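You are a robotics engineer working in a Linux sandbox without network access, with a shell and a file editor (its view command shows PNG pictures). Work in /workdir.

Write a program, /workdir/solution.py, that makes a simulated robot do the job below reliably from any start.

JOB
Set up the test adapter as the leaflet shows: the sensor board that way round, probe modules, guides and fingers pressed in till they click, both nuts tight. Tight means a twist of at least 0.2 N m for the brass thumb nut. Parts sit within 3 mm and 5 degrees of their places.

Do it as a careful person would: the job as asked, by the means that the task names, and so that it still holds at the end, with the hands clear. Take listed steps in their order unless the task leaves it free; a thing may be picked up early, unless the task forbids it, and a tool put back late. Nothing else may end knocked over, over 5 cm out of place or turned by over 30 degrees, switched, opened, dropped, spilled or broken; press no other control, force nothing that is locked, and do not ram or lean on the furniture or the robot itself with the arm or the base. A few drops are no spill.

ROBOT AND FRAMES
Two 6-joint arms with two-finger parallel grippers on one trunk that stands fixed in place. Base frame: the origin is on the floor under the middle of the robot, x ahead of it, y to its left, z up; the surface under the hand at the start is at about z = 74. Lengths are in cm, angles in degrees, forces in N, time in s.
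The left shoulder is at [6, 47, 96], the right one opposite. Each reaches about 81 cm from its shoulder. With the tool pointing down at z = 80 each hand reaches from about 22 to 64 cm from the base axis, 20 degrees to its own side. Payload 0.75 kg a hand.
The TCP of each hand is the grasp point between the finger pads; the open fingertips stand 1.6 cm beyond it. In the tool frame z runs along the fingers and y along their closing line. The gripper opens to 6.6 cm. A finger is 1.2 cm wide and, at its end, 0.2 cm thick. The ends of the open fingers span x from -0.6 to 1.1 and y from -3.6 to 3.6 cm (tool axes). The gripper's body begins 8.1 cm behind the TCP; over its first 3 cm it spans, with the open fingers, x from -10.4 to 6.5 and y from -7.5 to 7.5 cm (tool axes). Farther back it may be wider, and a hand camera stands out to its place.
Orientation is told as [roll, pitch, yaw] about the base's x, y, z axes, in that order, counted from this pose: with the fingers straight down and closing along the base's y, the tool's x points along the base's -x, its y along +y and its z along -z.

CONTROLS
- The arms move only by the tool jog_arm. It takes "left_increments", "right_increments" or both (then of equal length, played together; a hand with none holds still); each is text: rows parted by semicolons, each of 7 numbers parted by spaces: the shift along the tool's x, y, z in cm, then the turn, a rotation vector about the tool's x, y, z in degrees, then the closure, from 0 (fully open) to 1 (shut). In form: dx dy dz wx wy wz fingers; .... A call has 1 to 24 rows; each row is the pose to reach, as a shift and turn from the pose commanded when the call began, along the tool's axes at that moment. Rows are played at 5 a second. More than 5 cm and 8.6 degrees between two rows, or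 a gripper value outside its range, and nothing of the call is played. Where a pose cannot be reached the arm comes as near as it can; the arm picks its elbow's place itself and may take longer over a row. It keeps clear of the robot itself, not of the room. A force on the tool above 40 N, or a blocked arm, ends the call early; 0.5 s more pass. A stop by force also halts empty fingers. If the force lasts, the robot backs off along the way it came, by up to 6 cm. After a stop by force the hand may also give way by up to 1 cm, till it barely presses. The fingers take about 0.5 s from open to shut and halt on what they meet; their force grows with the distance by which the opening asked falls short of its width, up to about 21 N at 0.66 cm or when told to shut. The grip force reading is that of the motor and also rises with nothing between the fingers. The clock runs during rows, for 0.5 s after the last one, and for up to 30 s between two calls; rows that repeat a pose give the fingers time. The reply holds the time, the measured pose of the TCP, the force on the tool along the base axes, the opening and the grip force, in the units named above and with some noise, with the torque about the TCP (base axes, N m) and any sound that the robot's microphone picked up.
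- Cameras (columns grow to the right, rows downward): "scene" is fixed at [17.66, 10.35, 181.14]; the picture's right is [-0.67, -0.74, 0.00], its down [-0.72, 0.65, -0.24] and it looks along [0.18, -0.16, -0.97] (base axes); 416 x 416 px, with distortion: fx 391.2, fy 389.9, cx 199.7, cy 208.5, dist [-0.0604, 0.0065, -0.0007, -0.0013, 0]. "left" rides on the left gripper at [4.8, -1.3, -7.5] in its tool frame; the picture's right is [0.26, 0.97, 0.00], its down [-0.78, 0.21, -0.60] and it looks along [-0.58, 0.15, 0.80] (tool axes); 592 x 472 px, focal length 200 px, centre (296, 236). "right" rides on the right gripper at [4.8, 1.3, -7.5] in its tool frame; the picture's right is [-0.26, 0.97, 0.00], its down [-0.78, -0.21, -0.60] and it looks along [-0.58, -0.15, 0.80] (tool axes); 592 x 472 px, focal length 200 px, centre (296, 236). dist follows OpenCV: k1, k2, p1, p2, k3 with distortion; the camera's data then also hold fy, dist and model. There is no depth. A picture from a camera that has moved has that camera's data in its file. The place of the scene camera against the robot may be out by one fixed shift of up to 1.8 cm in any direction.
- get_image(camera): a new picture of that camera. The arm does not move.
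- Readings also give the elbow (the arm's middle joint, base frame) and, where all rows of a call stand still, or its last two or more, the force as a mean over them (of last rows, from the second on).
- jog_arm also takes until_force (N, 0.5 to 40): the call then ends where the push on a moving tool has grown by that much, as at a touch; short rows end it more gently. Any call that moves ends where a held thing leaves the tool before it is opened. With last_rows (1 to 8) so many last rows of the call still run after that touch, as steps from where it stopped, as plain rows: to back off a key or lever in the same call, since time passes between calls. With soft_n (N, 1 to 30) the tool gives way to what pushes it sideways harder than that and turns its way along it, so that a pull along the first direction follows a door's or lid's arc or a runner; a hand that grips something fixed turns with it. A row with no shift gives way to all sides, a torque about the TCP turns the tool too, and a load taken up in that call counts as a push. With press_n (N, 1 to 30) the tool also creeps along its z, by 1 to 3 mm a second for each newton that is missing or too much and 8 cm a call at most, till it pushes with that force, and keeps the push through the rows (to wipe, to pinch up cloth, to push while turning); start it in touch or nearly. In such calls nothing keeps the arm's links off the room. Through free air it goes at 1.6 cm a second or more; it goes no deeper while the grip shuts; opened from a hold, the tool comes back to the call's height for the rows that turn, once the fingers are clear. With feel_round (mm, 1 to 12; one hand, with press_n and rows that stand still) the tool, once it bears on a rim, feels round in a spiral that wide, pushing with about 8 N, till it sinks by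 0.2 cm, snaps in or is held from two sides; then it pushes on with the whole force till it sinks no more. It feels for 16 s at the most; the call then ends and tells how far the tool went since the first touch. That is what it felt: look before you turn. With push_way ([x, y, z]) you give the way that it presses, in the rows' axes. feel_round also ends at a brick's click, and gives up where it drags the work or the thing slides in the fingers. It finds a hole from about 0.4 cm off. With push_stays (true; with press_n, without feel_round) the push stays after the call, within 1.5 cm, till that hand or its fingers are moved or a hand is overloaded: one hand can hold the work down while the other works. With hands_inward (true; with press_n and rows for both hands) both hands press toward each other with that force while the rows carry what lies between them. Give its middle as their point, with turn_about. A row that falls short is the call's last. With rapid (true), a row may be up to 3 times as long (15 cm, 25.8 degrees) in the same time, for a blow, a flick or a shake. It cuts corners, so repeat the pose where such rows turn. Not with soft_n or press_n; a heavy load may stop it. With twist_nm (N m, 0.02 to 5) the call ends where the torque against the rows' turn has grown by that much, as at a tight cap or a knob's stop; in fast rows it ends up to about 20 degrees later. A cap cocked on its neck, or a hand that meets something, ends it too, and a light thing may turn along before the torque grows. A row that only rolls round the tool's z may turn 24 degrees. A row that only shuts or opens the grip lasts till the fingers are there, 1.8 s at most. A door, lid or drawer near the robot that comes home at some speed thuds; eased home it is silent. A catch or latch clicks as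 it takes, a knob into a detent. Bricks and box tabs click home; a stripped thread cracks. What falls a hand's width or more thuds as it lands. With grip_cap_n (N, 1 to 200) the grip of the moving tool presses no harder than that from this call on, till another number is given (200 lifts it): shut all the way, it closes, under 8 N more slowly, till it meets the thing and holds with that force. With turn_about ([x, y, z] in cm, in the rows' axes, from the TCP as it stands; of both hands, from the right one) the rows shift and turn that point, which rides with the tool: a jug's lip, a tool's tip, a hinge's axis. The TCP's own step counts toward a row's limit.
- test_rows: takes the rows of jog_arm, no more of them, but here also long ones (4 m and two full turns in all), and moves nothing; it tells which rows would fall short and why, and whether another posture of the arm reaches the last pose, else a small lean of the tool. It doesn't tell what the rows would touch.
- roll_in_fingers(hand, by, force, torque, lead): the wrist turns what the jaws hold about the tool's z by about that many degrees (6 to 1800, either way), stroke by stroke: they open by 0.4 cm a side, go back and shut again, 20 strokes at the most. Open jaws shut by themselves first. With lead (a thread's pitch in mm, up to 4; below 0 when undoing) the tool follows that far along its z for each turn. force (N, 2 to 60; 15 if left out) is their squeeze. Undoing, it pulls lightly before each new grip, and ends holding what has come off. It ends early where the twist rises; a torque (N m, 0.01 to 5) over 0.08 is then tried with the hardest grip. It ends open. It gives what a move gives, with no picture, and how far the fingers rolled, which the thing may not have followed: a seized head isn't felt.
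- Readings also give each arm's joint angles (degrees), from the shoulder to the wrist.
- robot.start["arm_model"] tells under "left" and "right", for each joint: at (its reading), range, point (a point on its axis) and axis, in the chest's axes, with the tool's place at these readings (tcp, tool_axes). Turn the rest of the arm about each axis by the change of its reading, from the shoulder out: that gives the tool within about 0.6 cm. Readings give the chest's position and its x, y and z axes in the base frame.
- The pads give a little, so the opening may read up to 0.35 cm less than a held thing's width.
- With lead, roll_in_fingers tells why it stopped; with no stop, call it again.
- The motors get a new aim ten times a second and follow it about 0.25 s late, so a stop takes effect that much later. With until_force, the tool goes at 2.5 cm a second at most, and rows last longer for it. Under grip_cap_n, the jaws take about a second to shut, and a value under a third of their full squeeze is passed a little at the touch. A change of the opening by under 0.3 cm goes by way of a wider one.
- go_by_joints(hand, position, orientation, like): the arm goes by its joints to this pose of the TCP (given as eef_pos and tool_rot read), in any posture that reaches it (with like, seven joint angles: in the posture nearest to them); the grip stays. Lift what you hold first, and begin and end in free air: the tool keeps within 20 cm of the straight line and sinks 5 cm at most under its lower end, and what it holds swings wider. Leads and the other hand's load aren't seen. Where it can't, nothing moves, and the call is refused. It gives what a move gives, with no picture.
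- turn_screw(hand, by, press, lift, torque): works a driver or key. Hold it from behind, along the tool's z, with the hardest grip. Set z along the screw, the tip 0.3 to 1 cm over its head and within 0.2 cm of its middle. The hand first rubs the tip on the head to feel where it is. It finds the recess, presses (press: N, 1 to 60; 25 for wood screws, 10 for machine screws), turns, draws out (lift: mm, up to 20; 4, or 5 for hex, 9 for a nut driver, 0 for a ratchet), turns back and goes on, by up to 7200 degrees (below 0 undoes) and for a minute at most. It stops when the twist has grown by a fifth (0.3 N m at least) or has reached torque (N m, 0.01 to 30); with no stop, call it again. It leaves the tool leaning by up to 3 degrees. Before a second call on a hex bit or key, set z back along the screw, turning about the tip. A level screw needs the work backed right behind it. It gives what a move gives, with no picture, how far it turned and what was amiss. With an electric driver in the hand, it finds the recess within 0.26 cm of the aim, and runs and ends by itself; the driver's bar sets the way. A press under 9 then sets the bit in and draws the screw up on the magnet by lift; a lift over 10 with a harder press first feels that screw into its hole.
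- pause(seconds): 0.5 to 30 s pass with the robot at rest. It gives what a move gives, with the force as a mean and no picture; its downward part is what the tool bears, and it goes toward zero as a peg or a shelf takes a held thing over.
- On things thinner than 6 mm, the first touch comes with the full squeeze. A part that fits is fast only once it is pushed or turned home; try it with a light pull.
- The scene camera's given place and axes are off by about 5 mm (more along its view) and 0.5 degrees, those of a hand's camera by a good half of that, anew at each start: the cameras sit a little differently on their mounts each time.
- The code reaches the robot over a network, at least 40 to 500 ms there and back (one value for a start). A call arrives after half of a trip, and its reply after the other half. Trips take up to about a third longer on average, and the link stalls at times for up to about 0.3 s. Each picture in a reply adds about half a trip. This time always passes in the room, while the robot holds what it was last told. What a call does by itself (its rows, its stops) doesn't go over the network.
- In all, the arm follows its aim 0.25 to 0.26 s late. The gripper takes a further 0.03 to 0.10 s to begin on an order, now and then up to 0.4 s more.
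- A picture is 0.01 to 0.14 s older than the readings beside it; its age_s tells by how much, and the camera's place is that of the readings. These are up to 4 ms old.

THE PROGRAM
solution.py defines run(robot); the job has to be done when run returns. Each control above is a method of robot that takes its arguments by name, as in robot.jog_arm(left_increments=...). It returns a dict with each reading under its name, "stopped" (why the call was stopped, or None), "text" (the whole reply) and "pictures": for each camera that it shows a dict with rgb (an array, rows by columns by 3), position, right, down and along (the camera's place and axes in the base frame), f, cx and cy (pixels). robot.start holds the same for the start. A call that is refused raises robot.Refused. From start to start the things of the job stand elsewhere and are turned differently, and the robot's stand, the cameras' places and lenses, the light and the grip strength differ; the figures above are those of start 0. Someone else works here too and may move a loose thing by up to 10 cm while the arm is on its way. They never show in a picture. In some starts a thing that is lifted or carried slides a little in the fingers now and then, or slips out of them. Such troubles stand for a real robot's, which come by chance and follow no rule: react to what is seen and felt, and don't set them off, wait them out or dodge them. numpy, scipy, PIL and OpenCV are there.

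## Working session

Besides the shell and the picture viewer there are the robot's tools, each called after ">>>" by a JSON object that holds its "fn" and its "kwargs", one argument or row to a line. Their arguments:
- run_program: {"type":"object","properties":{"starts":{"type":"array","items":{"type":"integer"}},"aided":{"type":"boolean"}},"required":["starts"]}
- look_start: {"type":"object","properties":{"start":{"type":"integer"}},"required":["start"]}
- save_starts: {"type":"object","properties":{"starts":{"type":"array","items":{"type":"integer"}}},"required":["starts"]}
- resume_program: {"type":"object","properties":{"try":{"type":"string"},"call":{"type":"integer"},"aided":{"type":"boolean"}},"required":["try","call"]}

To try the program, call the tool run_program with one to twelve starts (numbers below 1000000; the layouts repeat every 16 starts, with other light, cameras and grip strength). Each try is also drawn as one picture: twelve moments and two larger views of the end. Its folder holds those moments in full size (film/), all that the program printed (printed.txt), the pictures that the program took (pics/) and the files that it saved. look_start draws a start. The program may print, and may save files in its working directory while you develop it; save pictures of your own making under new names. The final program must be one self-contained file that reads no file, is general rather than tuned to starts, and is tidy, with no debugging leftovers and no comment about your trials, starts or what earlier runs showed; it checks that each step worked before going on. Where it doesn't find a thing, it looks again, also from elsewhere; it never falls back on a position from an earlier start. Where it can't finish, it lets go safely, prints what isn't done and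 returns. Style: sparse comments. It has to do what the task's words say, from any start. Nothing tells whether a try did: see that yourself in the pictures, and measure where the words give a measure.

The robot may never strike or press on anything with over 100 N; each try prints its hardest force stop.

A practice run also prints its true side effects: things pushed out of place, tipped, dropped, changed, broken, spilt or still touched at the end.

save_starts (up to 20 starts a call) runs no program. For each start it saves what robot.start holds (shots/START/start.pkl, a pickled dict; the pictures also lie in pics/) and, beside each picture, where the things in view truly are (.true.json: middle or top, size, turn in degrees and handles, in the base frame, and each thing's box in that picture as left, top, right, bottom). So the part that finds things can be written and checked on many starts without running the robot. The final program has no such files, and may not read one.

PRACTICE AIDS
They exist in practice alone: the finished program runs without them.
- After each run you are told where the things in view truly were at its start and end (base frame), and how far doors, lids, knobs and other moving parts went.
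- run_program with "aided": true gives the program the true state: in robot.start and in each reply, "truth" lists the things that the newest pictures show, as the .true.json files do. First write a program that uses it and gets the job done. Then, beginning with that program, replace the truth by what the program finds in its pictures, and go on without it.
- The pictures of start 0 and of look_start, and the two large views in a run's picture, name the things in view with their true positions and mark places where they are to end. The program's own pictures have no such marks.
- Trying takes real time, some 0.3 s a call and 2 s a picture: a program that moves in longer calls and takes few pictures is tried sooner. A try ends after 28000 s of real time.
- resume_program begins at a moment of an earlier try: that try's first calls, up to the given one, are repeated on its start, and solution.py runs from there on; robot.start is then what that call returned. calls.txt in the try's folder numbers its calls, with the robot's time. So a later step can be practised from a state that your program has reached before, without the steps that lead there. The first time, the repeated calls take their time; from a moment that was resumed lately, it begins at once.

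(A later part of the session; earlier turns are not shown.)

```bash
cd /workdir; cat src/f_bench.py src/g_hands.py
```

```text
# ---------------------------------------------------------- finding the parts

WORK_AREA = ((53.0, -5.0), (28.0, 52.0))
ASIDE = frame((24, -56, 100), leaning(-25, 5))
BASE_VIEWS = (((-6.5, -10, 16), 30, 15), ((-4.5, -4, 14), 0, 35), ((-1.5, -12, 12), 80, 30))
SWEEP = ((48, -11), (48, 6), (50, -30), (66, -36), (50, 26), (34, -22), (34, -2), (34, 20), (64, 22), (45, -48))
TOPS = {TRAY: 1.2, STAND: 4.2, BASE: 0.0, CARRIER: PLATE, BOARD: 0.16, BAR: BRIDGE}
RACK = TABLE + 1.2


class Bench:
    """Keeps track of the things on the table, looks for them, and leads the hands clear of them."""

    def __init__(self, robot):
        self.robot, self.things, self.heard = robot, [], []
        self.arms = [Arm(robot, side, self.heard) for side in ('left', 'right')]
        self.hold = self.active = self.rig = self.scene = None
        self.scene_shift = np.zeros(3)

    def every(self, kind):
        return [thing for thing in self.things if thing.kind is kind]

    def placed(self, *skip):
        skip += (self.hold.thing,) if self.hold else ()
        return [(thing.kind.shape, thing.pose) for thing in self.things
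                if thing not in skip and not thing.astray and not (thing.holder and thing.holder.astray)]

    def in_view(self, *skip):
        return self.placed(*skip) + ([(self.hold.thing.kind.shape, self.hold.place)] if self.hold else [])

    def go(self, arm, T):
        """Travels to T at the lowest height that keeps the hand and its load clear."""
        if self.active not in (None, arm):
            self.go(self.active, sided(self.active.side, ASIDE))
        self.active = arm
        if arm.lost:
            arm.regain()
        room, hold = Room(self.placed()), self.hold
        parts = [TIP_CORNERS] + ([apply(hold.pose, skin(hold.thing.kind.shape)[::5])] if hold else [])
        hang = max(pose[2, 3] - apply(pose, np.vstack(parts))[:, 2].min() for pose in (arm.pose, T))

        def leeway(q):
            pose = forward(arm.side, q + arm.errors[:6])
            fingers, body = room.clearance(arm.side, pose, arm.width)
            return min(fingers, body - 0.3, room.distance(hold.thing.kind.shape, pose @ hold.pose) if hold else 1.0)

        wanted = min(1.0, leeway(arm.q) - 0.1, leeway(arm.joints(T)) - 0.1)
        close = norm(gap(arm.pose, T)[:2]) < 3 and norm(gap(arm.pose, T)[3:]) < 20
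        best = -np.inf, None
        for floor in (0.0, 81.0, 83.5, 86.0, 89.0, 94.0)[not close:]:
            path = arm.way(T, floor + hang)
            least = min(leeway((a + b) / 2) for a, b in zip(path, path[1:]))
            least = min([least] + [leeway(q) for q in path])
            best = (least, path) if least > best[0] + 0.1 else best
            if least >= wanted:
                break
        dbg('go', arm.side, T[:3, 3], 'floor', floor, 'least %.2f wanted %.2f' % (best[0], wanted), len(path))
        if best[0] < min(wanted, 0.0) - 0.2:
            raise Halt('the %s hand has no free way' % arm.side)
        arm.follow(best[1])

    def overview(self):
        """A scene picture with both arms out of the way."""
        if self.active:
            self.go(self.active, sided(self.active.side, ASIDE))
        self.active = None
        self.scene = View(self.robot.get_image(camera='scene')['pictures']['scene'])
        self.scene.pose = shifted(self.scene.pose, self.scene_shift)
        return self.scene

    def vantage(self, place, height=21.0):
        """Takes a hand camera over that place on the table; returns the arm, or None if it is out of reach."""
        for arm in sorted(self.arms, key=lambda a: norm(sided(a.side, frame(SHOULDER))[:2, 3] - place) - 8 * (a is self.active)):
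            way = unit(np.r_[place - sided(arm.side, frame(SHOULDER))[:2, 3], 0])
            for tilt in (5, 12, 19, 26, 33):
                R = leaning(np.degrees(np.arctan2(way[1], way[0])), tilt)
                eye = np.r_[place, TABLE + height] - way * height * np.tan(np.radians(tilt + 17))
                T = frame(eye - R @ arm.nominal[:3, 3], R)
                if strain(arm, T) < 2.5 and min(Room(self.placed()).clearance(arm.side, T, OPEN)) > 1.5:
                    arm.fingers(OPEN, 1)
                    self.go(arm, T)
                    return arm
        return None

    def outlooks(self, places):
        for place in places:
            arm = self.vantage(np.array(place, float))
            if arm:
                yield arm, arm.look(), (place, (14, 14))

    def supports(self, kind, area):
        """The levels on which a thing may lie in that area: height, part of the area, and what carries it."""
        levels = [(TABLE, area, None)] + ([(RACK, area, None)] if kind in (CARRIER, BOARD, BAR) else [])
        for thing in self.things:
            if thing.kind in TOPS and not thing.astray and kind not in (TRAY, STAND):
                outline = apply(thing.pose, skin(thing.kind.shape))[:, :2]
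                low = np.maximum(outline.min(0), np.subtract(*area))
                high = np.minimum(outline.max(0), np.add(*area))
                if (high > low).all():
                    levels.append((thing.pose[2, 3] + TOPS[thing.kind], ((low + high) / 2, (high - low) / 2), thing))
        return levels

    def proposals(self, view, kind, area, rests, levels):
        """Poses at which the colours fit a thing of that kind and no known thing is in the way, best first."""
        others, found = self.placed(), []
        room, middle = Room(others), skin(kind.shape).mean(0, keepdims=True)
        for rest in rests:
            yaws = np.arange(0, max(rest.span, 1), 6 if np.ptp(skin(kind.shape)) > 10 else 15)
            for z, part, support in levels:
                for score, level in hunt(view, rest.spots, part, z, yaws, 5):
                    pose = level @ rest.pose
                    under = apply(inv(support.pose), level[:3, 3][None]) if support else None
                    if support and distance_to(support.kind.shape, under)[0] > 0.3:
                        continue
                    hidden = any(shape.hides(apply(inv(T), view.pose[:3, 3]), apply(inv(T) @ pose, middle), 0)[0]
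                                 for shape, T in others)
                    if score > 0.55 and not hidden and room.distance(kind.shape, shifted(pose, 0.3 * UP)) > -0.35:
                        found.append((score, rest, pose))
        return sorted(found, key=lambda option: -option[0])

    def fit(self, arm, view, shape, pose, rest, own, others):
        """Fits a shape that lies near that pose; own is the doubt about it in its level frame."""
        cov = self.rig.doubt(arm, pose) + np.linalg.inv(carried(spread(own), rest.pose))
        return locate(view, shape, pose, np.linalg.inv(cov), others)

    def spot(self, arm, view, kind, area, rests, levels):
        """The thing of that kind that colours and edges bear out best in a hand camera's view, or None."""
        best = 1.2, None
        for score, rest, pose in self.proposals(view, kind, area, rests, levels)[:7]:
            turn = 0.01 if not rest.span else 3 if kind in TOPS else 9
            fit = self.fit(arm, view, kind.shape, pose, rest, (0.35, 0.35, 0.05, 0.5, 0.5, turn), self.placed())
            dbg('  cand', kind.name, kind.rests.index(rest), pose[:3, 3], 'score %.2f share %.2f n %d' % (score, fit.share, fit.count))
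            if fit.share > 0.35 and fit.count > 5 and score + fit.share > best[0]:
                best = score + fit.share, (rest, fit.pose)
        dbg(snap('spot', view, [(kind.shape, best[1][1])] if best[1] else []))
        return best[1]

    def shift(self, thing, pose):
        """Moves a thing in the record, with what it holds."""
        for other in self.things:
            if other.holder is thing:
                other.pose = pose @ inv(thing.pose) @ other.pose
        thing.pose = pose

    def find(self, thing):
        """Looks for a thing that has gone astray: near its last place first, then all over the table."""
        kind, last = thing.kind, thing.pose[:2, 3]
        around = [last + step for step in ((0, 0), (-9, 0), (0, -10), (0, 10), (7, 0))]
        for arm, view, area in self.outlooks(around + sorted(SWEEP, key=lambda place: norm(place - last))):
            found = self.spot(arm, view, kind, area, kind.rests, self.supports(kind, area))
            if found:
                thing.rest, thing.astray = found[0], False
                self.shift(thing, min((found[1] @ turn for turn in kind.turns[:1 if kind.round else 2]),
                                      key=lambda T: norm(between(thing.pose, T)[3:])))
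                return
        raise Halt('the %s is nowhere to be seen' % kind.name)

    def sight(self, arm, thing):
        """Measures a thing, with its holder, from close by; marks it as astray if it isn't there."""
        view, main = arm.look(), thing.holder or thing
        shape, kids = Shape().add(main.kind.shape), [other for other in self.things if other.holder is main]
        for kid in kids:
            shape.add(kid.kind.shape, apply(inv(main.pose), kid.pose[:3, 3]))
        tip, turn = (0.12 if main.rest is main.kind.rests[0] else 2.0), (2.0 if main.kind in TOPS else 6.0)
        fit = self.fit(arm, view, shape, main.pose, main.rest,
                       (0.6, 0.6, 0.04, tip, tip, turn if main.rest.span else 0.01), self.placed(main, *kids))
        colour, points, _ = thing.rest.spots[0]
        pose = fit.pose @ inv(main.pose) @ thing.pose
        points = apply(pose @ inv(thing.rest.pose), points)
        points = points[view.sees(view.project(points))]
        match = tint(view, colour, points[None])[0] if len(points) else 0.0
        dbg('sight', thing.kind.name, 'share %.2f n %d tint %.2f' % (fit.share, fit.count, match), between(main.pose, fit.pose), snap('sight', view, [(shape, fit.pose)]))
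        if fit.share < (0.42 if kids or main.kind in TOPS else 0.3) or (match < 0.2 and not kids):
            main.astray = True
            raise Halt('the %s is not where it was' % main.kind.name)
        self.shift(main, fit.pose)
        if match < 0.2:
            thing.astray, thing.holder = True, None
            raise Halt('the %s is not in its holder' % thing.kind.name)

    def calibrate(self, base):
        self.rig = Rig(self.arms, base)
        for arm in self.arms:
            known, good = self.rig.learn_mount(arm, self.robot.start['pictures'][arm.side]), 0
            for place, heading, tilt in BASE_VIEWS * 2:
                T = sided(arm.side, frame(place, leaning(heading, tilt)))
                self.go(arm, shifted(T, self.rig.base()[:3, 3]))
                picture = self.robot.get_image(camera=arm.side)['pictures'][arm.side]
                known = known or self.rig.learn_mount(arm, picture)
                good += self.rig.learn_base(arm, arm.view_of(picture), BASE.shape) is not None
                dbg('calib', arm.side, known, good, arm.errors, self.rig.state[24:])
                if good == len(BASE_VIEWS):
                    break
            if good < 2:
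                raise Halt('the %s camera cannot make out the base plate' % arm.side)
        self.scene_shift = (self.rig.base()[:3, 3] - base[:3, 3]) * [1, 1, 0]
        self.scene.pose = shifted(self.scene.pose, self.scene_shift)

    def add(self, kind, pose, rest=None):
        thing = Thing(kind, pose if kind.round or len(kind.turns) < 2 or abs(yaw_of(pose)) < 90 else pose @ kind.turns[1])
        thing.rest = rest or thing.rest
        self.things.append(thing)
        dbg('found', kind.name, pose[:3, 3], '%.1f' % yaw_of(thing.pose))
        return thing

    def fill(self, view, holder, places, kinds, height):
        """Shares the kinds out among a holder's places by the colours seen there."""
        spots = apply(holder.pose, places[:, None] + patch((0, 0), (1.0, 1.0), height))
        match = np.array([tint(view, kind.rests[0].spots[0][0], spots) for kind in kinds])
        for k, i in zip(*linear_sum_assignment(-match)):
            self.things.append(Thing(kinds[k], holder.pose @ frame(places[i]), holder))
        dbg('fill', [(kinds[k].name[:3], i, '%.2f' % match[k, i]) for k, i in zip(*linear_sum_assignment(-match))])

    def survey(self):
        """Finds the base plate, calibrates the arms on it, and finds every part."""
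        for arm in self.arms:
            self.go(arm, sided(arm.side, ASIDE))
        for _ in range(3):
            found = self.proposals(self.overview(), BASE, WORK_AREA, BASE.rests, [(TABLE, WORK_AREA, None)])
            if found and found[0][0] > 0.8:
                break
        if not found:
            raise Halt('the base plate is nowhere to be seen')
        base = self.add(BASE, found[0][2])
        self.calibrate(base.pose)
        base.pose = self.rig.base()
        missing = [LEAFLET, TRAY, STAND, CARRIER, BOARD, BAR, NUT, NUT]
        for kind in list(missing):
            z = RACK if kind in (CARRIER, BOARD, BAR) else TABLE
            found = self.proposals(self.scene, kind, WORK_AREA, kind.rests[:1], [(z, WORK_AREA, None)])
            dbg('scene', kind.name, ['%.2f' % f[0] for f in found])
            if found and found[0][0] > 0.8:
                self.stock(self.scene, self.add(kind, found[0][2]))
                missing.remove(kind)
        missing = [kind for kind in missing if kind is not LEAFLET] + 2 * [SHORT_SLEEVE] + 2 * [TALL_SLEEVE]
        dbg(snap('scene', self.scene, self.placed()))
        for arm, view, area in self.outlooks(SWEEP):
            for kind in list(missing):
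                levels = [(RACK if kind in (CARRIER, BOARD, BAR) else TABLE, area, None)]
                found = self.spot(arm, view, kind, area, kind.rests[:1], levels)
                if found:
                    self.stock(view, self.add(kind, found[1]))
                    missing.remove(kind)
            if not missing:
                return
        raise Halt('not found: ' + ', '.join(kind.name for kind in missing))

    def stock(self, view, thing):
        if thing.kind is TRAY:
            self.fill(view, thing, POCKETS, 2 * [RED, BLUE, YELLOW, GUIDE], 0.9)
        if thing.kind is STAND:
            self.fill(view, thing, STANDS, [WHITE_PIN, WHITE_PIN, ORANGE_PIN], 1.2)


# ------------------------------------------------------- picking and carrying

class Hold:
    """A planned or made grip on a thing; pose is the thing's in the tool's frame, and goal where it is to go.

    With a rest, the goal is a place on the table on the way; without, it is the seat in the base plate's frame.
    """

    def __init__(self, arm, thing, grip, source, goal, rest=None):
        self.arm, self.thing, self.grip, self.source, self.goal, self.rest = arm, thing, grip, source, goal, rest
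        self.pose, self.anchor, self.failed = inv(grip.pose), None, False

    @property
    def place(self):
        return self.arm.pose @ self.pose

    def tool(self, T):
        return T @ inv(self.pose)


class Hands(Bench):
    """Chooses grips, picks things up and puts them down."""

    def stances(self, thing, pose, grips, spare, rise):
        """For each arm and grip that suit the thing at that pose: the cost and the tool's pose."""
        room = Room(self.placed(thing) + [(thing.kind.shape, pose)])
        found = {(arm, grip): stance(arm, thing.kind, pose, grip, room, spare, rise) for arm in self.arms for grip in grips}
        return {key: (cost + key[1].cost, T) for key, (cost, T) in found.items() if T is not None}

    def cheapest(self, thing, pose, ends, spare, bound=np.inf):
        """Of the grips that suit one end of a move, the best for the thing at that pose too."""
        room, best = Room(self.placed(thing) + [(thing.kind.shape, pose)]), (bound, None)
        for (arm, grip), (cost, there) in sorted(ends.items(), key=lambda item: item[1][0]):
            if cost < best[0]:
                more, here = stance(arm, thing.kind, pose, grip, room, spare, 4, best[0] - cost)
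                best = (cost + more, (arm, grip, here, there)) if here is not None else best
        return best if best[1] else (np.inf, None)

    def free_places(self, thing, rest):
        """Poses on the bare mat, well clear of the other things."""
        room, poses = Room(self.placed(thing)), []
        outline = apply(rest.pose, skin(thing.kind.shape)[::7]) * [1, 1, 0]
        outline = np.vstack([outline + step for step in corners((-1.5, 1.5), (-1.5, 1.5), (0,))])
        for place in corners(np.arange(29, 52, 4.4), np.arange(-30, 31, 5), (TABLE,)):
            for yaw in range(0, max(rest.span, 1), 30):
                level = frame(place, rz(yaw))
                if apply(level, outline)[:, 0].min() > 23 and tint(self.scene, 'mat', apply(level, outline)[None])[0] > 0.9 \
                        and room.distance(thing.kind.shape, level @ rest.pose) > 3.5:
                    poses.append(level @ rest.pose)
        return poses

    def plan(self, thing, seat):
        """The next move of a thing: to its seat, or else to a place on the table from which it can go there."""
        base = self.rig.base()
        goal = base @ shifted(seat.pose, seat.release * UP)
        at_seat = {thing.rest: self.stances(thing, goal, thing.rest.grips, 0.3, seat.entry + 2 - seat.release)}
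        cost, direct = self.cheapest(thing, thing.pose, at_seat[thing.rest], 1.2)
        dbg('plan', thing.kind.name, 'direct %.2f' % cost, direct and (direct[0].side, direct[1].heading, direct[1].tilt))
        best = None
        if direct:
            arm, grip, source, there = direct
            best = Hold(arm, thing, grip, source, shifted(inv(base) @ there @ inv(grip.pose), -seat.release * UP))
        if cost < 5.5:
            return best
        cost, at_source = cost - 2.5, self.stances(thing, thing.pose, thing.rest.grips, 1.2, 4)
        for rest in [rest for rest in thing.kind.rests if rest.steady and at_source]:
            if rest not in at_seat:
                at_seat[rest] = self.stances(thing, goal, rest.grips, 0.3, seat.entry + 2 - seat.release)
            for pose in self.free_places(thing, rest) if at_seat[rest] else ():
                way = 0.02 * (norm(pose[:2, 3] - thing.pose[:2, 3]) + norm(pose[:2, 3] - goal[:2, 3]))
                second = way + self.cheapest(thing, pose, at_seat[rest], 1.2, cost - way)[0]
                first, move = self.cheapest(thing, pose, at_source, 1.2, cost - second) if second < cost else (0, None)
                if move:
                    arm, grip, there, source = move
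                    cost, best = first + second, Hold(arm, thing, grip, source, there @ inv(grip.pose), rest)
            if best and best.rest:
                break
        if best is None:
            raise Halt('no grip leads the %s to its seat' % thing.kind.name)
        dbg('  staged %.2f' % cost, best.arm.side, best.grip.heading, best.grip.tilt, best.goal[:3, 3], '%.0f' % yaw_of(best.goal))
        return best

    def touch_down(self, arm, T):
        """Comes down to T through free air, a second time if it ends too far off."""
        arm.land(T, 0.4, True)
        if norm(gap(arm.pose, T)[:3]) > 0.14:
            dbg('  reland', gap(arm.pose, T))
            miss = gap(arm.pose, T)[:3]
            arm.rise(T, 1.3)
            arm.land(shifted(T, 0.4 * miss), 0.3)

    def pick(self, hold, lift):
        arm, thing, grip = hold.arm, hold.thing, hold.grip
        own, planned = inv(thing.pose) @ hold.source, hold.source
        arm.fingers(min(grip.width + 1.2, OPEN), 1)
        T = planned
        for _ in range(2):
            self.go(arm, shifted(T, 4 * UP))
            self.sight(arm, thing)
            T, before = thing.pose @ own, T
            if norm(gap(before, T)[:2]) < 0.9:
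                break
        if strain(arm, T) == np.inf or min(Room(self.placed()).clearance(arm.side, T, grip.width + 1.0)) < -0.25:
            raise Halt('the %s needs another grip' % thing.kind.name)
        self.touch_down(arm, T)
        arm.fingers(0, 4)
        dbg('grip', '%.2f of %.2f' % (arm.width, grip.width), gap(arm.pose, T))
        if not -0.5 < arm.width - grip.width < 0.25:
            arm.fingers(min(grip.width + 1.2, OPEN))
            thing.astray, thing.holder = arm.width < 0.5, thing.holder
            raise Halt('the grip on the %s went wrong' % thing.kind.name)
        hold.pose = shifted(inv(grip.pose), (apply(inv(arm.pose) @ T, PAD) - PAD) * [1, 0, 1])
        self.hold, thing.holder = hold, None
        arm.move(shifted(arm.pose, lift * UP), 1.5)
        self.inspect(arm.look())

    def inspect(self, view):
        """Measures how the thing sits between the pads, where it can slide and pivot."""
        hold, pad = self.hold, frame(PAD)
        if hold.arm.width < hold.grip.width - 0.9:
            raise Halt('the %s has left the fingers' % hold.thing.kind.name)
        own = hold.grip.pose @ pad
        step = between(pad, hold.pose @ own) * [1, 0, 1, 0, 1, 0]
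        step[:3] = step[:3] if hold.anchor is None else hold.anchor
        prior, fits = nudge(pad, step) @ inv(own), []
        for slide, pivot in ((0.14, 1.5) if hold.anchor is None else (0.06, 4.0), (0.4, 10.0)):
            cov = np.linalg.inv(carried(spread(slide, 0.03, slide, 0.25, pivot, 0.25), inv(pad) @ prior))
            cov[5, 5] += 4.0 * (hold.grip.heading % 90 != 0)
            fits.append(locate(view, hold.thing.kind.shape, hold.arm.pose @ prior, np.linalg.inv(cov), self.placed()))
        slid = fits[1].share > fits[0].share + 0.1 and fits[1].count > fits[0].count
        fit = fits[slid]
        hold.pose = inv(hold.arm.pose) @ fit.pose
        if slid or hold.anchor is None:
            hold.anchor = between(pad, hold.pose @ own)[:3] * [1, 0, 1]
        dbg('  held %.2f %.2f n %d' % (fits[0].share, fits[1].share, fit.count), between(pad, hold.pose @ own), hold.arm.width, snap('held', view, [(hold.thing.kind.shape, fit.pose)]))

    def let_go(self, pose):
        """Opens the fingers as far as there is room and draws the hand back; the thing is then at that pose."""
        hold, arm, room = self.hold, self.hold.arm, Room(self.placed())
        widths = np.minimum(hold.grip.width + np.array([0.5, 0.8, 1.1, 1.4]), OPEN)
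        clear = np.array([room.clearance(arm.side, arm.pose, width)[0] for width in widths])
        dbg('  open', clear)
        arm.fingers(widths[clear >= min(0.15, clear[0] - 0.03)].max())
        hold.thing.pose, hold.thing.rest, self.hold = pose, hold.rest or hold.thing.kind.rests[0], None
        away = shifted(arm.pose, 2 * UP - 2 * arm.pose[:3, 2])
        try:
            arm.move(away, 1.5)
        except Halt:  # the robot may halt as the fingers lose touch with the thing
            arm.move(away, 1.5)

    def put_down(self):
        hold, arm = self.hold, self.hold.arm
        self.go(arm, hold.tool(shifted(hold.goal, 2.5 * UP)))
        self.inspect(arm.look())
        T = hold.tool(hold.goal)
        T = shifted(T, max(0.0, TABLE - apply(T, TIP_CORNERS)[:, 2].min()) * UP)
        arm.land(shifted(T, -0.12 * UP))
        dbg('put', gap(arm.pose, T), arm.reply[arm.side + '_ft_force'])
        self.let_go(shifted(hold.goal, (hold.place - hold.goal)[:3, 3] * [1, 1, 0]))

    def set_aside(self):
        """Puts the held thing on the table, as near as the grip allows."""
        hold = self.hold
        ends = {(hold.arm, hold.grip): (0.0, None)}
        for rest in hold.thing.kind.rests:
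            for pose in sorted(self.free_places(hold.thing, rest), key=lambda T: norm(gap(T, hold.place)[:2])):
                move = self.cheapest(hold.thing, pose, ends, 1.2, 6.0)[1]
                if move:
                    hold.goal, hold.rest = move[2] @ inv(hold.grip.pose), rest
                    return self.put_down()
        raise Halt('there is no room for the %s' % hold.thing.kind.name)

    def recover(self):
        """Brings the hand into free air after a mishap and notes whether it still holds anything."""
        arm, hold = self.active, self.hold
        if arm is None:
            return
        arm.take(self.robot.pause(seconds=1.0))
        if hold and arm.width < hold.grip.width - 0.9:
            hold.thing.pose, hold.thing.astray, self.hold = hold.place, True, None
        on_stud = self.hold and norm(hold.place[:2, 3] - self.rig.base()[:2, 3]) < 11
        rise = self.rig.base()[2, 3] + STUD_TOP + hold.thing.kind.foot + 1.2 - hold.place[2, 3] if on_stud else 0
        arm.move(shifted(arm.pose, np.clip(max(rise, 83 - arm.pose[2, 3]), 1.5, 11) * UP), 1.2)
        if self.hold:
            self.inspect(arm.look())
```

```bash
cd /workdir; cat src/h_job.py
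```

```text
# -------------------------------------------------------------------- the job

PROBES = ((0, 0), (0, 0), (0, 0), (-0.1, 0), (0.1, 0), (0, 0.1), (0, -0.1), (-0.2, 0), (0.2, 0), (0, 0.2), (0, -0.2))
SHOVES = ((4, 0), (7, 0), (10, 0), (13, 0), (13, 5), (13, -5), (16, 0), (16, 8), (16, -8), (20, 0))
NAIL = np.array([1.0, 0.0, 1.68])
TIGHT = 0.3


class Job(Hands):
    """Carries out the leaflet's steps."""

    def __init__(self, robot):
        super().__init__(robot)
        self.mark = 0

    def clicked(self):
        """Whether the part in work has clicked and not come loose again."""
        return self.heard[self.mark:][-1:] == ['snap']

    def line_up(self, arm, view, seat):
        """The base plate's pose in this view, told by the part that has the seat's hole."""
        base = self.every(BASE)[0]
        T = self.rig.learn_base(arm, view, BASE.shape, self.in_view(base))
        T = self.rig.base() if T is None else T
        for thing in self.things:
            thing.pose = self.rig.base() @ inv(base.pose) @ thing.pose if thing.done else thing.pose
        base.pose = self.rig.base()
        dbg('  base', between(base.pose, T))
        if seat.host:
            host = self.every(seat.host)[0]
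            own = inv(base.pose) @ host.pose
            fit = refine(view, host.kind.shape, T @ own, T @ own, spread(0.1, 0.1, 0.04, 0.15, 0.15, 0.3),
                         self.in_view(host), (4, 3, 2, 2))
            dbg('  host %.2f' % fit.share, between(T @ own, fit.pose))
            T = fit.pose @ inv(own) if fit.share > 0.4 else T
        return T

    def take_aim(self, seat):
        """Measures the held part and its seat in one picture; returns the part's goal."""
        view = self.hold.arm.look()
        goal = self.line_up(self.hold.arm, view, seat) @ self.hold.goal
        self.inspect(view)
        return goal

    def offset(self, goal, point):
        return apply(self.hold.place, point) - apply(goal, point)

    def enter(self, seat, foot, tipped=np.eye(4)):
        """Pecks with the part's foot till it sinks into its hole; returns the goal and the sideways aim.

        The first landing stays in the air and only shows where the arm comes to rest.
        """
        hold, arm = self.hold, self.hold.arm
        self.go(arm, hold.tool(shifted(self.rig.base() @ hold.goal @ tipped, (seat.entry + 2) * UP)))
        out, bias = arm.outward(), np.zeros(3)
        goal = self.take_aim(seat)
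        for k, probe in enumerate(PROBES):
            aside, height = probe @ np.array([out, np.cross(UP, out)]), seat.entry + (-seat.reach if k else 0.6)
            T = hold.tool(shifted(goal @ tipped, aside + height * UP - bias))
            arm.rise(T, 1.4 + seat.reach * (k > 0))
            arm.land(T, free=not k)
            miss, start = self.offset(goal, foot) - aside - height * UP, arm.aim
            dbg('land', k, probe, 'miss', np.array([miss @ out, miss @ np.cross(UP, out)]), 'z %.2f' % (self.offset(goal, foot)[2] - seat.entry), arm.reply[arm.side + '_ft_force'][2], between(goal @ tipped, hold.place)[3:])
            if k and seat.reach < seat.depth and (norm(miss[:2]) < 0.17 or self.offset(goal, foot)[2] < seat.entry - 0.15):
                for down, outward in ((4, 0), (5, -4), (5, 3), (8, 0)):
                    if self.offset(goal, foot)[2] > seat.entry - seat.depth:
                        arm.ramp(start + arm.load(outward * out - down * UP, goal[:3, 3]))
                        dbg('   push', down, outward, self.offset(goal, foot) - seat.entry * UP, arm.reply[arm.side + '_ft_force'][2])
            felt = self.offset(goal, foot)[2] < seat.entry - seat.depth
            goal = self.take_aim(seat)
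            seen, lean = self.offset(goal, foot), lean_of(inv(goal @ tipped) @ hold.place)
            dbg('   seen', seen - seat.entry * UP, 'lean %.1f' % lean)
            if self.clicked() or felt and seen[2] < seat.entry - seat.depth + 0.12 and norm(seen[:2]) < 0.45 and lean < 7:
                return goal, aside - bias * [1, 1, 0]
            bias += 0.6 * miss * [1, 1, 0] if k else 0.4 * miss
        raise Halt('the %s does not go into its hole' % seat.kind.name)

    def lower(self, goal, aside, height):
        """Leads the held part down its studs or hole, as far as it goes freely."""
        hold, arm = self.hold, self.hold.arm
        start = hold.place[2, 3] - goal[2, 3]
        for h in np.linspace(start, height, int(max(start - height, 0) / 1.6) + 2)[1:]:
            arm.move(hold.tool(shifted(goal, aside + h * UP)), 0.6, False)
            dbg('  lower %.2f' % h, gap(goal, hold.place), arm.reply[arm.side + '_ft_force'])
            if hold.place[2, 3] - goal[2, 3] > h + 0.6:
                return

    def bear(self, arm, shoves, travel):
        """Pushes down, and to and fro, ever harder till it clicks or the hand has sunk that far; then eases off."""
        start, floor = arm.q + arm.offset(arm.q, arm.lean), arm.pose[2, 3] - travel
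        point, ahead = apply(arm.pose, PAD), unit(np.cross(arm.pose[:3, 1], UP))
        for down, forth in shoves:
            if self.clicked() or arm.pose[2, 3] < floor:
                break
            arm.ramp(start + arm.load(forth * ahead - down * UP, point), 2)
            dbg('   bear', down, forth, '%.2f' % (arm.pose[2, 3] - floor - travel), arm.reply[arm.side + '_ft_force'])
        arm.ramp(arm.q + arm.offset(arm.q, arm.lean) + arm.load(-1.5 * UP, point), 2)

    def click(self, seat):
        hold = self.hold
        goal, aside = self.enter(seat, -seat.kind.foot * UP)
        if seat.entry > 1.5:
            self.lower(goal, aside, 0.3)
        self.bear(hold.arm, SHOVES, hold.place[2, 3] - goal[2, 3] + 0.6)
        if not self.clicked():
            raise Halt('the %s does not click' % seat.kind.name)
        return goal

    def thread_on(self, seat):
        goal, aside = self.enter(seat, np.zeros(3))
        self.lower(goal, aside, seat.release)
        return goal

    def lay(self, seat):
        return self.enter(seat, np.zeros(3))[0]

    def span(self, seat):
        """Puts a plate on both studs: the hole near the hand first, then the far one."""
        hold, arm = self.hold, self.hold.arm
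        side = 1 if apply(hold.grip.pose, PAD - (0, 0, 2))[1] > 0 else -1
        hinge = frame((0, side * STUD, 0))

        def tipped(lift, swing=0.0):
            return hinge @ frame(turn=rz(swing) @ rx(-side * lift)) @ inv(hinge)

        goal, aside = self.enter(seat, hinge[:3, 3], tipped(3))
        bias = 0.0
        for swing in (0, 0, 0.6, -0.6, 1.2, -1.2, 1.8, -1.8):
            arm.move(hold.tool(shifted(goal @ tipped(2.5, swing - bias), aside + (seat.entry - 0.7) * UP)), 0.5, False)
            arm.move(hold.tool(shifted(goal @ tipped(-0.3, swing - bias), aside + (seat.entry - 0.8) * UP)), 0.5, False)
            bias += 0.6 * (between(goal, hold.place)[5] - swing)
            goal = self.take_aim(seat)
            dbg('level', swing, '%.2f' % bias, self.offset(goal, hinge[:3, 3]) - seat.entry * UP, self.offset(goal, -hinge[:3, 3]) - seat.entry * UP)
            if self.offset(goal, -hinge[:3, 3])[2] < seat.entry - 0.4:
                self.lower(goal, aside, seat.release)
                return goal
        raise Halt('the %s does not go over the far stud' % seat.kind.name)

    def examine(self, seat):
        """Looks at a part that was let go over its seat; returns its pose in the seat's frame."""
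        thing, arm = seat.thing, self.active
        if arm is None or norm(gap(arm.pose, thing.pose)[:2]) > 16:
            arm = self.vantage(thing.pose[:2, 3], 22.0)
        view = arm.look()
        thing.astray = True
        goal = self.line_up(arm, view, seat) @ seat.pose
        goal = min((goal @ turn for turn in thing.kind.turns), key=lambda T: norm(between(T, thing.pose)[3:]))
        tip, turn = (1.5, 0.7) if thing.kind in TOPS else (3.0, 0.01 if thing.kind.round else 3.0)
        tries = [(goal, 0.2)] + [(shifted(goal, h * UP), 0.35) for h in np.arange(0.5, seat.entry + 0.3, 0.7)]
        if seat.entry < 1:
            tries += [(goal @ frame((0, 0, -0.2), rot(lean)) @ frame(0.7 * UP), 0.2)
                      for lean in ((11, 0, 0), (-11, 0, 0), (22, 0, 0), (-22, 0, 0), (0, 12, 0), (0, -12, 0))]
        fits = [locate(view, thing.kind.shape, T, spread(0.1, 0.1, up, tip, tip, turn), self.placed()) for T, up in tries]
        fit = max(fits, key=lambda f: min(1.0, f.count / 8) * f.share + 0.07 * (f is fits[0]))
        dbg('examine', ['%.2f' % f.share for f in fits], '%d' % fit.count, between(goal, fit.pose), self.heard[self.mark:], snap('examine', view, [(thing.kind.shape, fit.pose)]))
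        if fit.share < 0.3:
            seat.filled = False
            raise Halt('the %s is not on its seat' % thing.kind.name)
        thing.pose, thing.astray = fit.pose, False
        return inv(goal) @ fit.pose

    def press(self, seat, spot):
        """Presses on a spot of a part with the shut fingers."""
        thing = seat.thing
        room, point, options = Room(self.placed(thing)), apply(thing.pose, spot), []
        for arm in self.arms:
            for heading in range(-180, 180, 15):
                for tilt in range(15, 48, 4):
                    R = leaning(heading, tilt)
                    T = frame(point - R @ NAIL, R)
                    options.append((max(strain(arm, T), strain(arm, shifted(T, 2 * UP))) + (tilt / 35) ** 4
                                    + (arm is not self.active), arm, T))
        options = sorted(options, key=lambda option: option[0])[:40]
        cost, arm, T = min(((cost + tightness(*np.subtract(room.clearance(arm.side, shifted(T, -0.4 * UP), 0.0), 0.15)), arm, T)
                            for cost, arm, T in options), key=lambda option: option[0])
        dbg('press', arm.side, '%.2f' % cost, '%.0f %.0f' % (yaw_of(T @ frame(turn=DOWN)), 180 - lean_of(T)))
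        if cost == np.inf:
            raise Halt('no finger gets to the %s' % thing.kind.name)
        self.go(arm, shifted(T, 2.2 * UP))
        arm.fingers(0.0)
        self.examine(seat)
        T = frame(apply(thing.pose, spot) - T[:3, :3] @ NAIL, T[:3, :3])
        arm.rise(T, 1.6)
        arm.land(shifted(T, 0.45 * UP))
        T = shifted(T, 0.8 * gap(arm.pose, T)[:3] * [1, 1, 0])
        arm.rise(T, 1.4)
        arm.land(shifted(T, -0.1 * UP))
        dbg('  touch', gap(T, arm.pose), arm.reply[arm.side + '_ft_force'])
        self.bear(arm, SHOVES[:3], 1.6)
        arm.move(shifted(arm.pose, 2 * UP - 1.5 * arm.pose[:3, 2]), 1.0)
        arm.fingers(3.0)

    def finish(self, seat):
        """Checks a part that was let go, and presses it down where it hangs on a stud."""
        kind = seat.kind
        for attempt in range(4):
            off = self.examine(seat)
            if kind is NUT:
                return self.tighten(seat)
            if seat.way == 'click':
                if self.clicked():
                    return
                break
            ends = [np.array([0, y, TOPS[kind]]) for y in (-7.7, 7.7)] if seat.way == 'span' \
                else [np.array([0.5 if seat.way == 'thread_on' else 0, 0, skin(kind.shape)[:, 2].max()])]
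            high = max(ends, key=lambda spot: apply(off, spot)[2])
            if norm(off[:2, 3]) > 0.5:
                break
            if apply(off, high)[2] - high[2] < 0.25 and lean_of(off) < 4.5 + 3 * (kind not in TOPS):
                return
            if attempt < 3:
                self.press(seat, high)
        seat.filled = False
        raise Halt('the %s does not sit right' % kind.name)

    def tighten(self, seat):
        """Turns the nut down stroke by stroke, till the wrist feels it tight on the bar."""
        nut, room, options = seat.thing, Room(self.placed(seat.thing)), []
        low = self.rig.base() @ seat.pose
        for arm in self.arms:
            ahead = np.degrees(np.arctan2(*(low[:2, 3] - sided(arm.side, frame(SHOULDER))[:2, 3])[::-1]))
            for grip in NUT.rests[0].grips[:7]:
                good = [h for h in ahead + np.arange(-55, 56, 5) if all(
                    strain(arm, frame(low[:3, 3] + up * UP, rz(h)) @ grip.pose) < 3.5 for up in (-0.2, 1.5))
                    and min(room.clearance(arm.side, frame(low[:3, 3], rz(h)) @ grip.pose, 3.6)) > 0.2]
                if len(good) > 4 and np.ptp(good) < 5 * len(good):
                    options.append((np.ptp(good) - 2.5 * grip.tilt, arm, grip, good[-1], good[0]))
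        if not options:
            raise Halt('no hand can turn the nut')
        _, arm, grip, first, last = max(options, key=lambda option: option[0])
        place, heights = nut.pose[:3, 3].copy(), []
        dbg('tighten', arm.side, grip.tilt, first, last)

        def arc(start, end, sink):
            path = [arm.q]
            for h in np.linspace(start, end, int(abs(end - start) / 7.2) + 2)[1:]:
                path.append(arm.joints(frame(place - sink * UP, rz(h)) @ grip.pose, path[-1]))
            return path[1:]

        T = frame(place, rz(first)) @ grip.pose
        arm.fingers(3.7, 1)
        self.go(arm, shifted(T, 2.5 * UP))
        for stroke in range(int(4500 / (first - last))):
            near = place[2] - low[2, 3] < 0.27
            if stroke % 3 == 0 or near:
                view = arm.look()
                low = self.line_up(arm, view, seat) @ seat.pose
                fit = locate(view, NUT.shape, frame(np.r_[low[:2, 3], place[2]]), spread(0.06, 0.06, 0.15, 0.7, 0.7, 0.01))
                if fit.share > 0.4:
                    place, nut.pose = np.r_[(low[:2, 3] + fit.pose[:2, 3]) / 2, fit.pose[2, 3]], fit.pose
                dbg('stroke', stroke, 'h %.2f share %.2f' % (place[2] - low[2, 3], fit.share), stroke % 9 or snap('nut', view, [(NUT.shape, fit.pose)]))
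            if stroke == 0:
                arm.land(frame(place, rz(first)) @ grip.pose, 0.4)
            heights.append(place[2])
            if len(heights) > 12 and heights[-12] - place[2] < 0.05 and not near:
                raise Halt('the nut does not run down')
            steps, twists = np.linspace(first, last, int((first - last) / 7.2) + 2 if near else 2), []
            for start, end in zip(steps, steps[1:]):
                arm.follow(arc(start, end, 0.12), False, 0.0 if start == first else None)
                moment = np.array(arm.reply[arm.side + '_moment'])
                twists.append(moment @ arm.pose[:3, 2] / arm.pose[2, 2])
                dbg(near and say('    tw %.0f %.2f mz %.2f w %.2f d6 %.2f' % (end, twists[-1], moment[2], arm.width, (arm.aim - arm.q)[5])))
                if near and twists[-1] > TIGHT + 0.5:
                    break
            seated = near and len(heights) > 3 and heights[-3] - place[2] < 0.04
            if near and max(twists) > (0.23 if seated else TIGHT + 0.5):
                arm.follow([arm.q], False, 3.7)
                arm.move(shifted(arm.pose, 2 * UP - 2 * arm.pose[:3, 2]), 1.5)
                return
            place[2] -= 0.125 * (first - last) / 360 * (not near)
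            arm.follow(arc(end, first, 0.0), True, 3.7)
        raise Halt('the nut does not get tight')

    def fetch(self, seat):
        """Picks the seat's part up, by way of the table where it needs another hand or grip."""
        if seat.thing is None:
            spare = [thing for thing in self.every(seat.kind) if not thing.done]
            seat.thing = max(spare, key=lambda thing: thing.pose[1, 3] * np.sign(seat.pose[1, 3] + 0.1))
        thing = seat.thing
        for _ in range(4):
            if self.hold is None:
                for lost in (thing.holder, thing):
                    if lost and lost.astray:
                        self.find(lost)
                home = self.rig.base() @ seat.pose
                fitted = norm(gap(home, thing.pose)[:2]) < 1
                self.pick(self.plan(thing, seat), max(3.5, thing.kind.foot * bool(thing.holder) + 1.6,
                                                      fitted * (seat.entry + 1.5 + gap(thing.pose, home)[2])))
            if self.hold.rest is None:
                return
            self.put_down()
        raise Halt('the %s cannot be brought to its seat' % thing.kind.name)

    def install(self, seat):
        for attempt in range(9):
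            dbg('=====', seat.kind.name, seat.pose[:3, 3], 'attempt', attempt, 'call', self.robot.n)
            try:
                if attempt:
                    self.recover()
                    if self.hold and self.hold.rest is None and self.hold.failed and seat.kind.rests[0].steady:
                        self.set_aside()
                if not seat.filled:
                    self.fetch(seat)
                    self.mark, self.hold.failed = len(self.heard), True
                    goal = getattr(self, seat.way)(seat)
                    seat.filled = True
                    self.let_go(goal)
                self.finish(seat)
                seat.thing.done = True
                if seat.kind not in (NUT,):
                    seat.thing.pose = min((self.rig.base() @ seat.pose @ turn for turn in seat.kind.turns),
                                          key=lambda T: norm(between(T, seat.thing.pose)[3:]))
                return
            except (Halt, self.robot.Refused) as why:
                print('%s: %s' % (seat.kind.name, why))
                dbg('HALT', why)
        raise Halt('the %s could not be fitted' % seat.kind.name)

    def withdraw(self):
        """Puts down what is held and takes the hands away."""
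        for action in (self.recover, lambda: self.hold and self.set_aside(),
                       lambda: self.active and self.go(self.active, sided(self.active.side, ASIDE))):
            try:
                action()
            except (Halt, self.robot.Refused) as why:
                print(why)


def run(robot):
    job, seats = Job(robot), sum(leaflet_steps(), [])
    try:
        job.survey()
        for seat in seats:
            job.install(seat)
    except (Halt, robot.Refused) as why:
        print('Stopped: %s. Not done: %s.' % (why, ', '.join(
            seat.kind.name for seat in seats if not (seat.thing and seat.thing.done))))
    job.withdraw()
```

```bash
cd /workdir; cat harness.py exp.py solution.py sec.sh o.sh dev.py ed.py; ls runs | tail -20
```

```text
import glob,pickle,time,builtins,sys,traceback,os
for _f in sorted(glob.glob('/workdir/src/*.py')): exec(compile(open(_f).read(),_f,'exec'))
np.set_printoptions(precision=2,suppress=True,linewidth=190)
class Spy:
    def __init__(s,robot):
        s.robot=robot; s.start=robot.start; s.Refused=robot.Refused; s.n=0; s.f=open('log.pkl','wb'); s.t=robot.start.get('t',0)
        pickle.dump(('start',{},dict(robot.start)),s.f)
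    def __getattr__(s,name):
        fn=getattr(s.robot,name)
        def call(**kw):
            try: r=fn(**kw)
            except s.Refused as e:
                pickle.dump((name,kw,{'refused':str(e)}),s.f); say('REFUSED',name,str(e)[:200]); raise
            s.n+=1; s.t=r.get('t',s.t); pickle.dump((name,kw,dict(r)),s.f); s.f.flush()
            extra=[l for l in r['text'].split('\n') if l and 'joints allow' not in l and 'stops so far' not in l and not l.startswith(('t:','left_','right_','chest','truth','{')) and name!='get_image']
            if extra or r['stopped']: say('   <<',s.n,name,r['stopped'],' | '.join(extra)[:260])
            return r
        return call
_out=None
def say(*a):
    global _out
    if _out is None: _out=open('out.txt','w')
    print(*a,file=_out); _out.flush()
_k=[0]
def snap(tag,view,items=(),others=()):
    im=cv2.resize(view.rgb[:,:,::-1],None,fx=2,fy=2,interpolation=cv2.INTER_CUBIC)
    for k,(shape,T) in enumerate(items):
        if not (shape.lines or shape.rings): continue
        p,t,w=visible_edges(view,shape,T,others,pitch=4)
        for u in (view.project(apply(T,p))+0.5)*2-0.5:
            cv2.circle(im,(int(round(u[0]*16)),int(round(u[1]*16))),12,[(255,0,255),(0,255,255),(0,0,255),(255,255,0)][k%4],-1,cv2.LINE_AA,4)
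    os.makedirs('s',exist_ok=True); cv2.imwrite('s/%03d_%s.jpg'%(_k[0],tag),im); _k[0]+=1
def grasp(tip,heading,tilt,spin=0):
    R=leaning(heading,tilt,spin); return frame(np.array(tip,float)-R@TIP,R)
class _P(pickle.Pickler):
    def persistent_id(s,o): return 'robot' if isinstance(o,Spy) else None
class _U(pickle.Unpickler):
    def persistent_load(s,p): return s.robot
    def find_class(s,m,n): return globals()[n] if n in globals() and isinstance(globals()[n],type) and not m.startswith('numpy') else super().find_class(m,n)
import types
_mod=types.ModuleType('devsol'); sys.modules['devsol']=_mod
def save(robot,tag,state):
    for k,v in list(globals().items()):
        if isinstance(v,type) and v.__module__ in ('builtins',globals().get('__name__'),'devsol') and k==v.__name__ and k not in dir(builtins): v.__module__='devsol'; setattr(_mod,k,v)
    with open('ck_%s.pkl'%tag,'wb') as f: _P(f).dump(state)
    say('CHECKPOINT',tag,'call',robot.n,'t',robot.t)
def load(robot,run,tag):
    u=_U(open('/workdir/runs/%s/ck_%s.pkl'%(run,tag),'rb')); u.robot=robot; return u.load()
def dbg(*a):
    a=[x for x in a if x is not None and x is not False]
    if a: say(*a)
def drive(robot,upto=99,resume=None,skip=()):
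    """dev run: survey + seats, with a checkpoint after each"""
    robot=Spy(robot); t0=time.time()
    try:
        if resume:
            job,seats=load(robot,*resume); fresh=sum(leaflet_steps(),[])
            for s,f in zip(seats,fresh): s.__dict__.update({k:v for k,v in f.__dict__.items() if k not in('thing','filled')})
            for a in job.arms: a.take(robot.start if 'left_width' in robot.start else robot.pause(seconds=.5))
        else:
            job,seats=Job(robot),sum(leaflet_steps(),[]); job.survey(); save(robot,'survey',(job,seats))
        for k,seat in enumerate(seats[:upto]):
            if k in skip or seat.thing and seat.thing.done: continue
            job.install(seat); save(robot,'s%d'%k,(job,seats)); say('cpu %.0f wall %.0f'%(time.process_time(),time.time()-t0))
    except Halt as e: say('STOPPED',e); print('STOPPED',e)
    job.withdraw(); say('END calls',robot.n)
def _pid(s,o):
    if isinstance(o,Spy): return 'robot'
    if isinstance(o,Kind): return 'K'+o.name
    if isinstance(o,Rest):
        for k in _kinds().values():
            if o in k.rests: return 'R%d%s'%(k.rests.index(o),k.name)
def _kinds(): return {k.name:k for k in globals().values() if isinstance(k,Kind)}
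_P.persistent_id=_pid
_U.persistent_load=lambda s,p: s.robot if p=='robot' else _kinds()[p[1:]] if p[0]=='K' else _kinds()[p[2:]].rests[int(p[1])]
View.__getstate__=lambda s:{k:v for k,v in s.__dict__.items() if k not in('field','tones','shades','light')}
def run(robot): drive(robot)
for _n in ('harness','exp'): exec(compile(open('/workdir/%s.py'%_n).read(),'/workdir/%s.py'%_n,'exec'))
#!/bin/bash
# sec.sh run from_regex [nlines] : filtered log from first match
tr -s ' ' < /workdir/runs/$1/out.txt | grep -v "^ base\|^cpu\|^ open\|^ host" | awk -v p="$2" '$0~p{f=1} f' | head -${3:-60} | cut -c1-${4:-150}
#!/bin/bash
d=$(ls -d /workdir/runs/*/ | tail -1); cat $d/out.txt | tr -s ' '; tail -5 $d/printed.txt 2>/dev/null | cut -c1-200
exec(open('/workdir/harness.py').read())
import replay
say=print
def snap(*a,**k): pass
def draw(view,items,s=2,box=None,gam=1,others=()):
    im=view.rgb[:,:,::-1]
    if gam!=1: im=(255*(im/255.)**gam).astype(np.uint8)
    x0,y0,w,h=box or (0,0,im.shape[1],im.shape[0])
    im=cv2.resize(im[y0:y0+h,x0:x0+w],None,fx=s,fy=s,interpolation=cv2.INTER_CUBIC)
    for k,(shape,T) in enumerate(items):
        p,t,w=visible_edges(view,shape,T,others,pitch=3)
        for u in (view.project(apply(T,p))+0.5-[x0,y0])*s-0.5:
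            cv2.circle(im,(int(round(u[0]*16)),int(round(u[1]*16))),10,[(0,0,255),(255,0,255),(0,255,255),(255,255,0)][k%4],-1,cv2.LINE_AA,4)
    return im
def sub(f,a,b):
    f='/workdir/src/'+[x for x in __import__('os').listdir('/workdir/src') if x.startswith(f)][0]
    s=open(f).read(); assert s.count(a)==1,(f,s.count(a),a); open(f,'w').write(s.replace(a,b))
def cut(f,a,b,new=''):
    f='/workdir/src/'+[x for x in __import__('os').listdir('/workdir/src') if x.startswith(f)][0]
    s=open(f).read(); assert s.count(a)==1,(f,s.count(a),a); i=s.index(a); j=s.index(b,i+1) if b else len(s); open(f,'w').write(s[:i]+new+s[j:])
019_start0
020_start0
021_start0
022_start0
023_start0
024_start0
025_start0
026_start0
027_start0
028_start0
029_start0
030_start0
031_start0
032_start0
033_start0
034_start0
035_start0
035_start1
035_start2
035_start3
```

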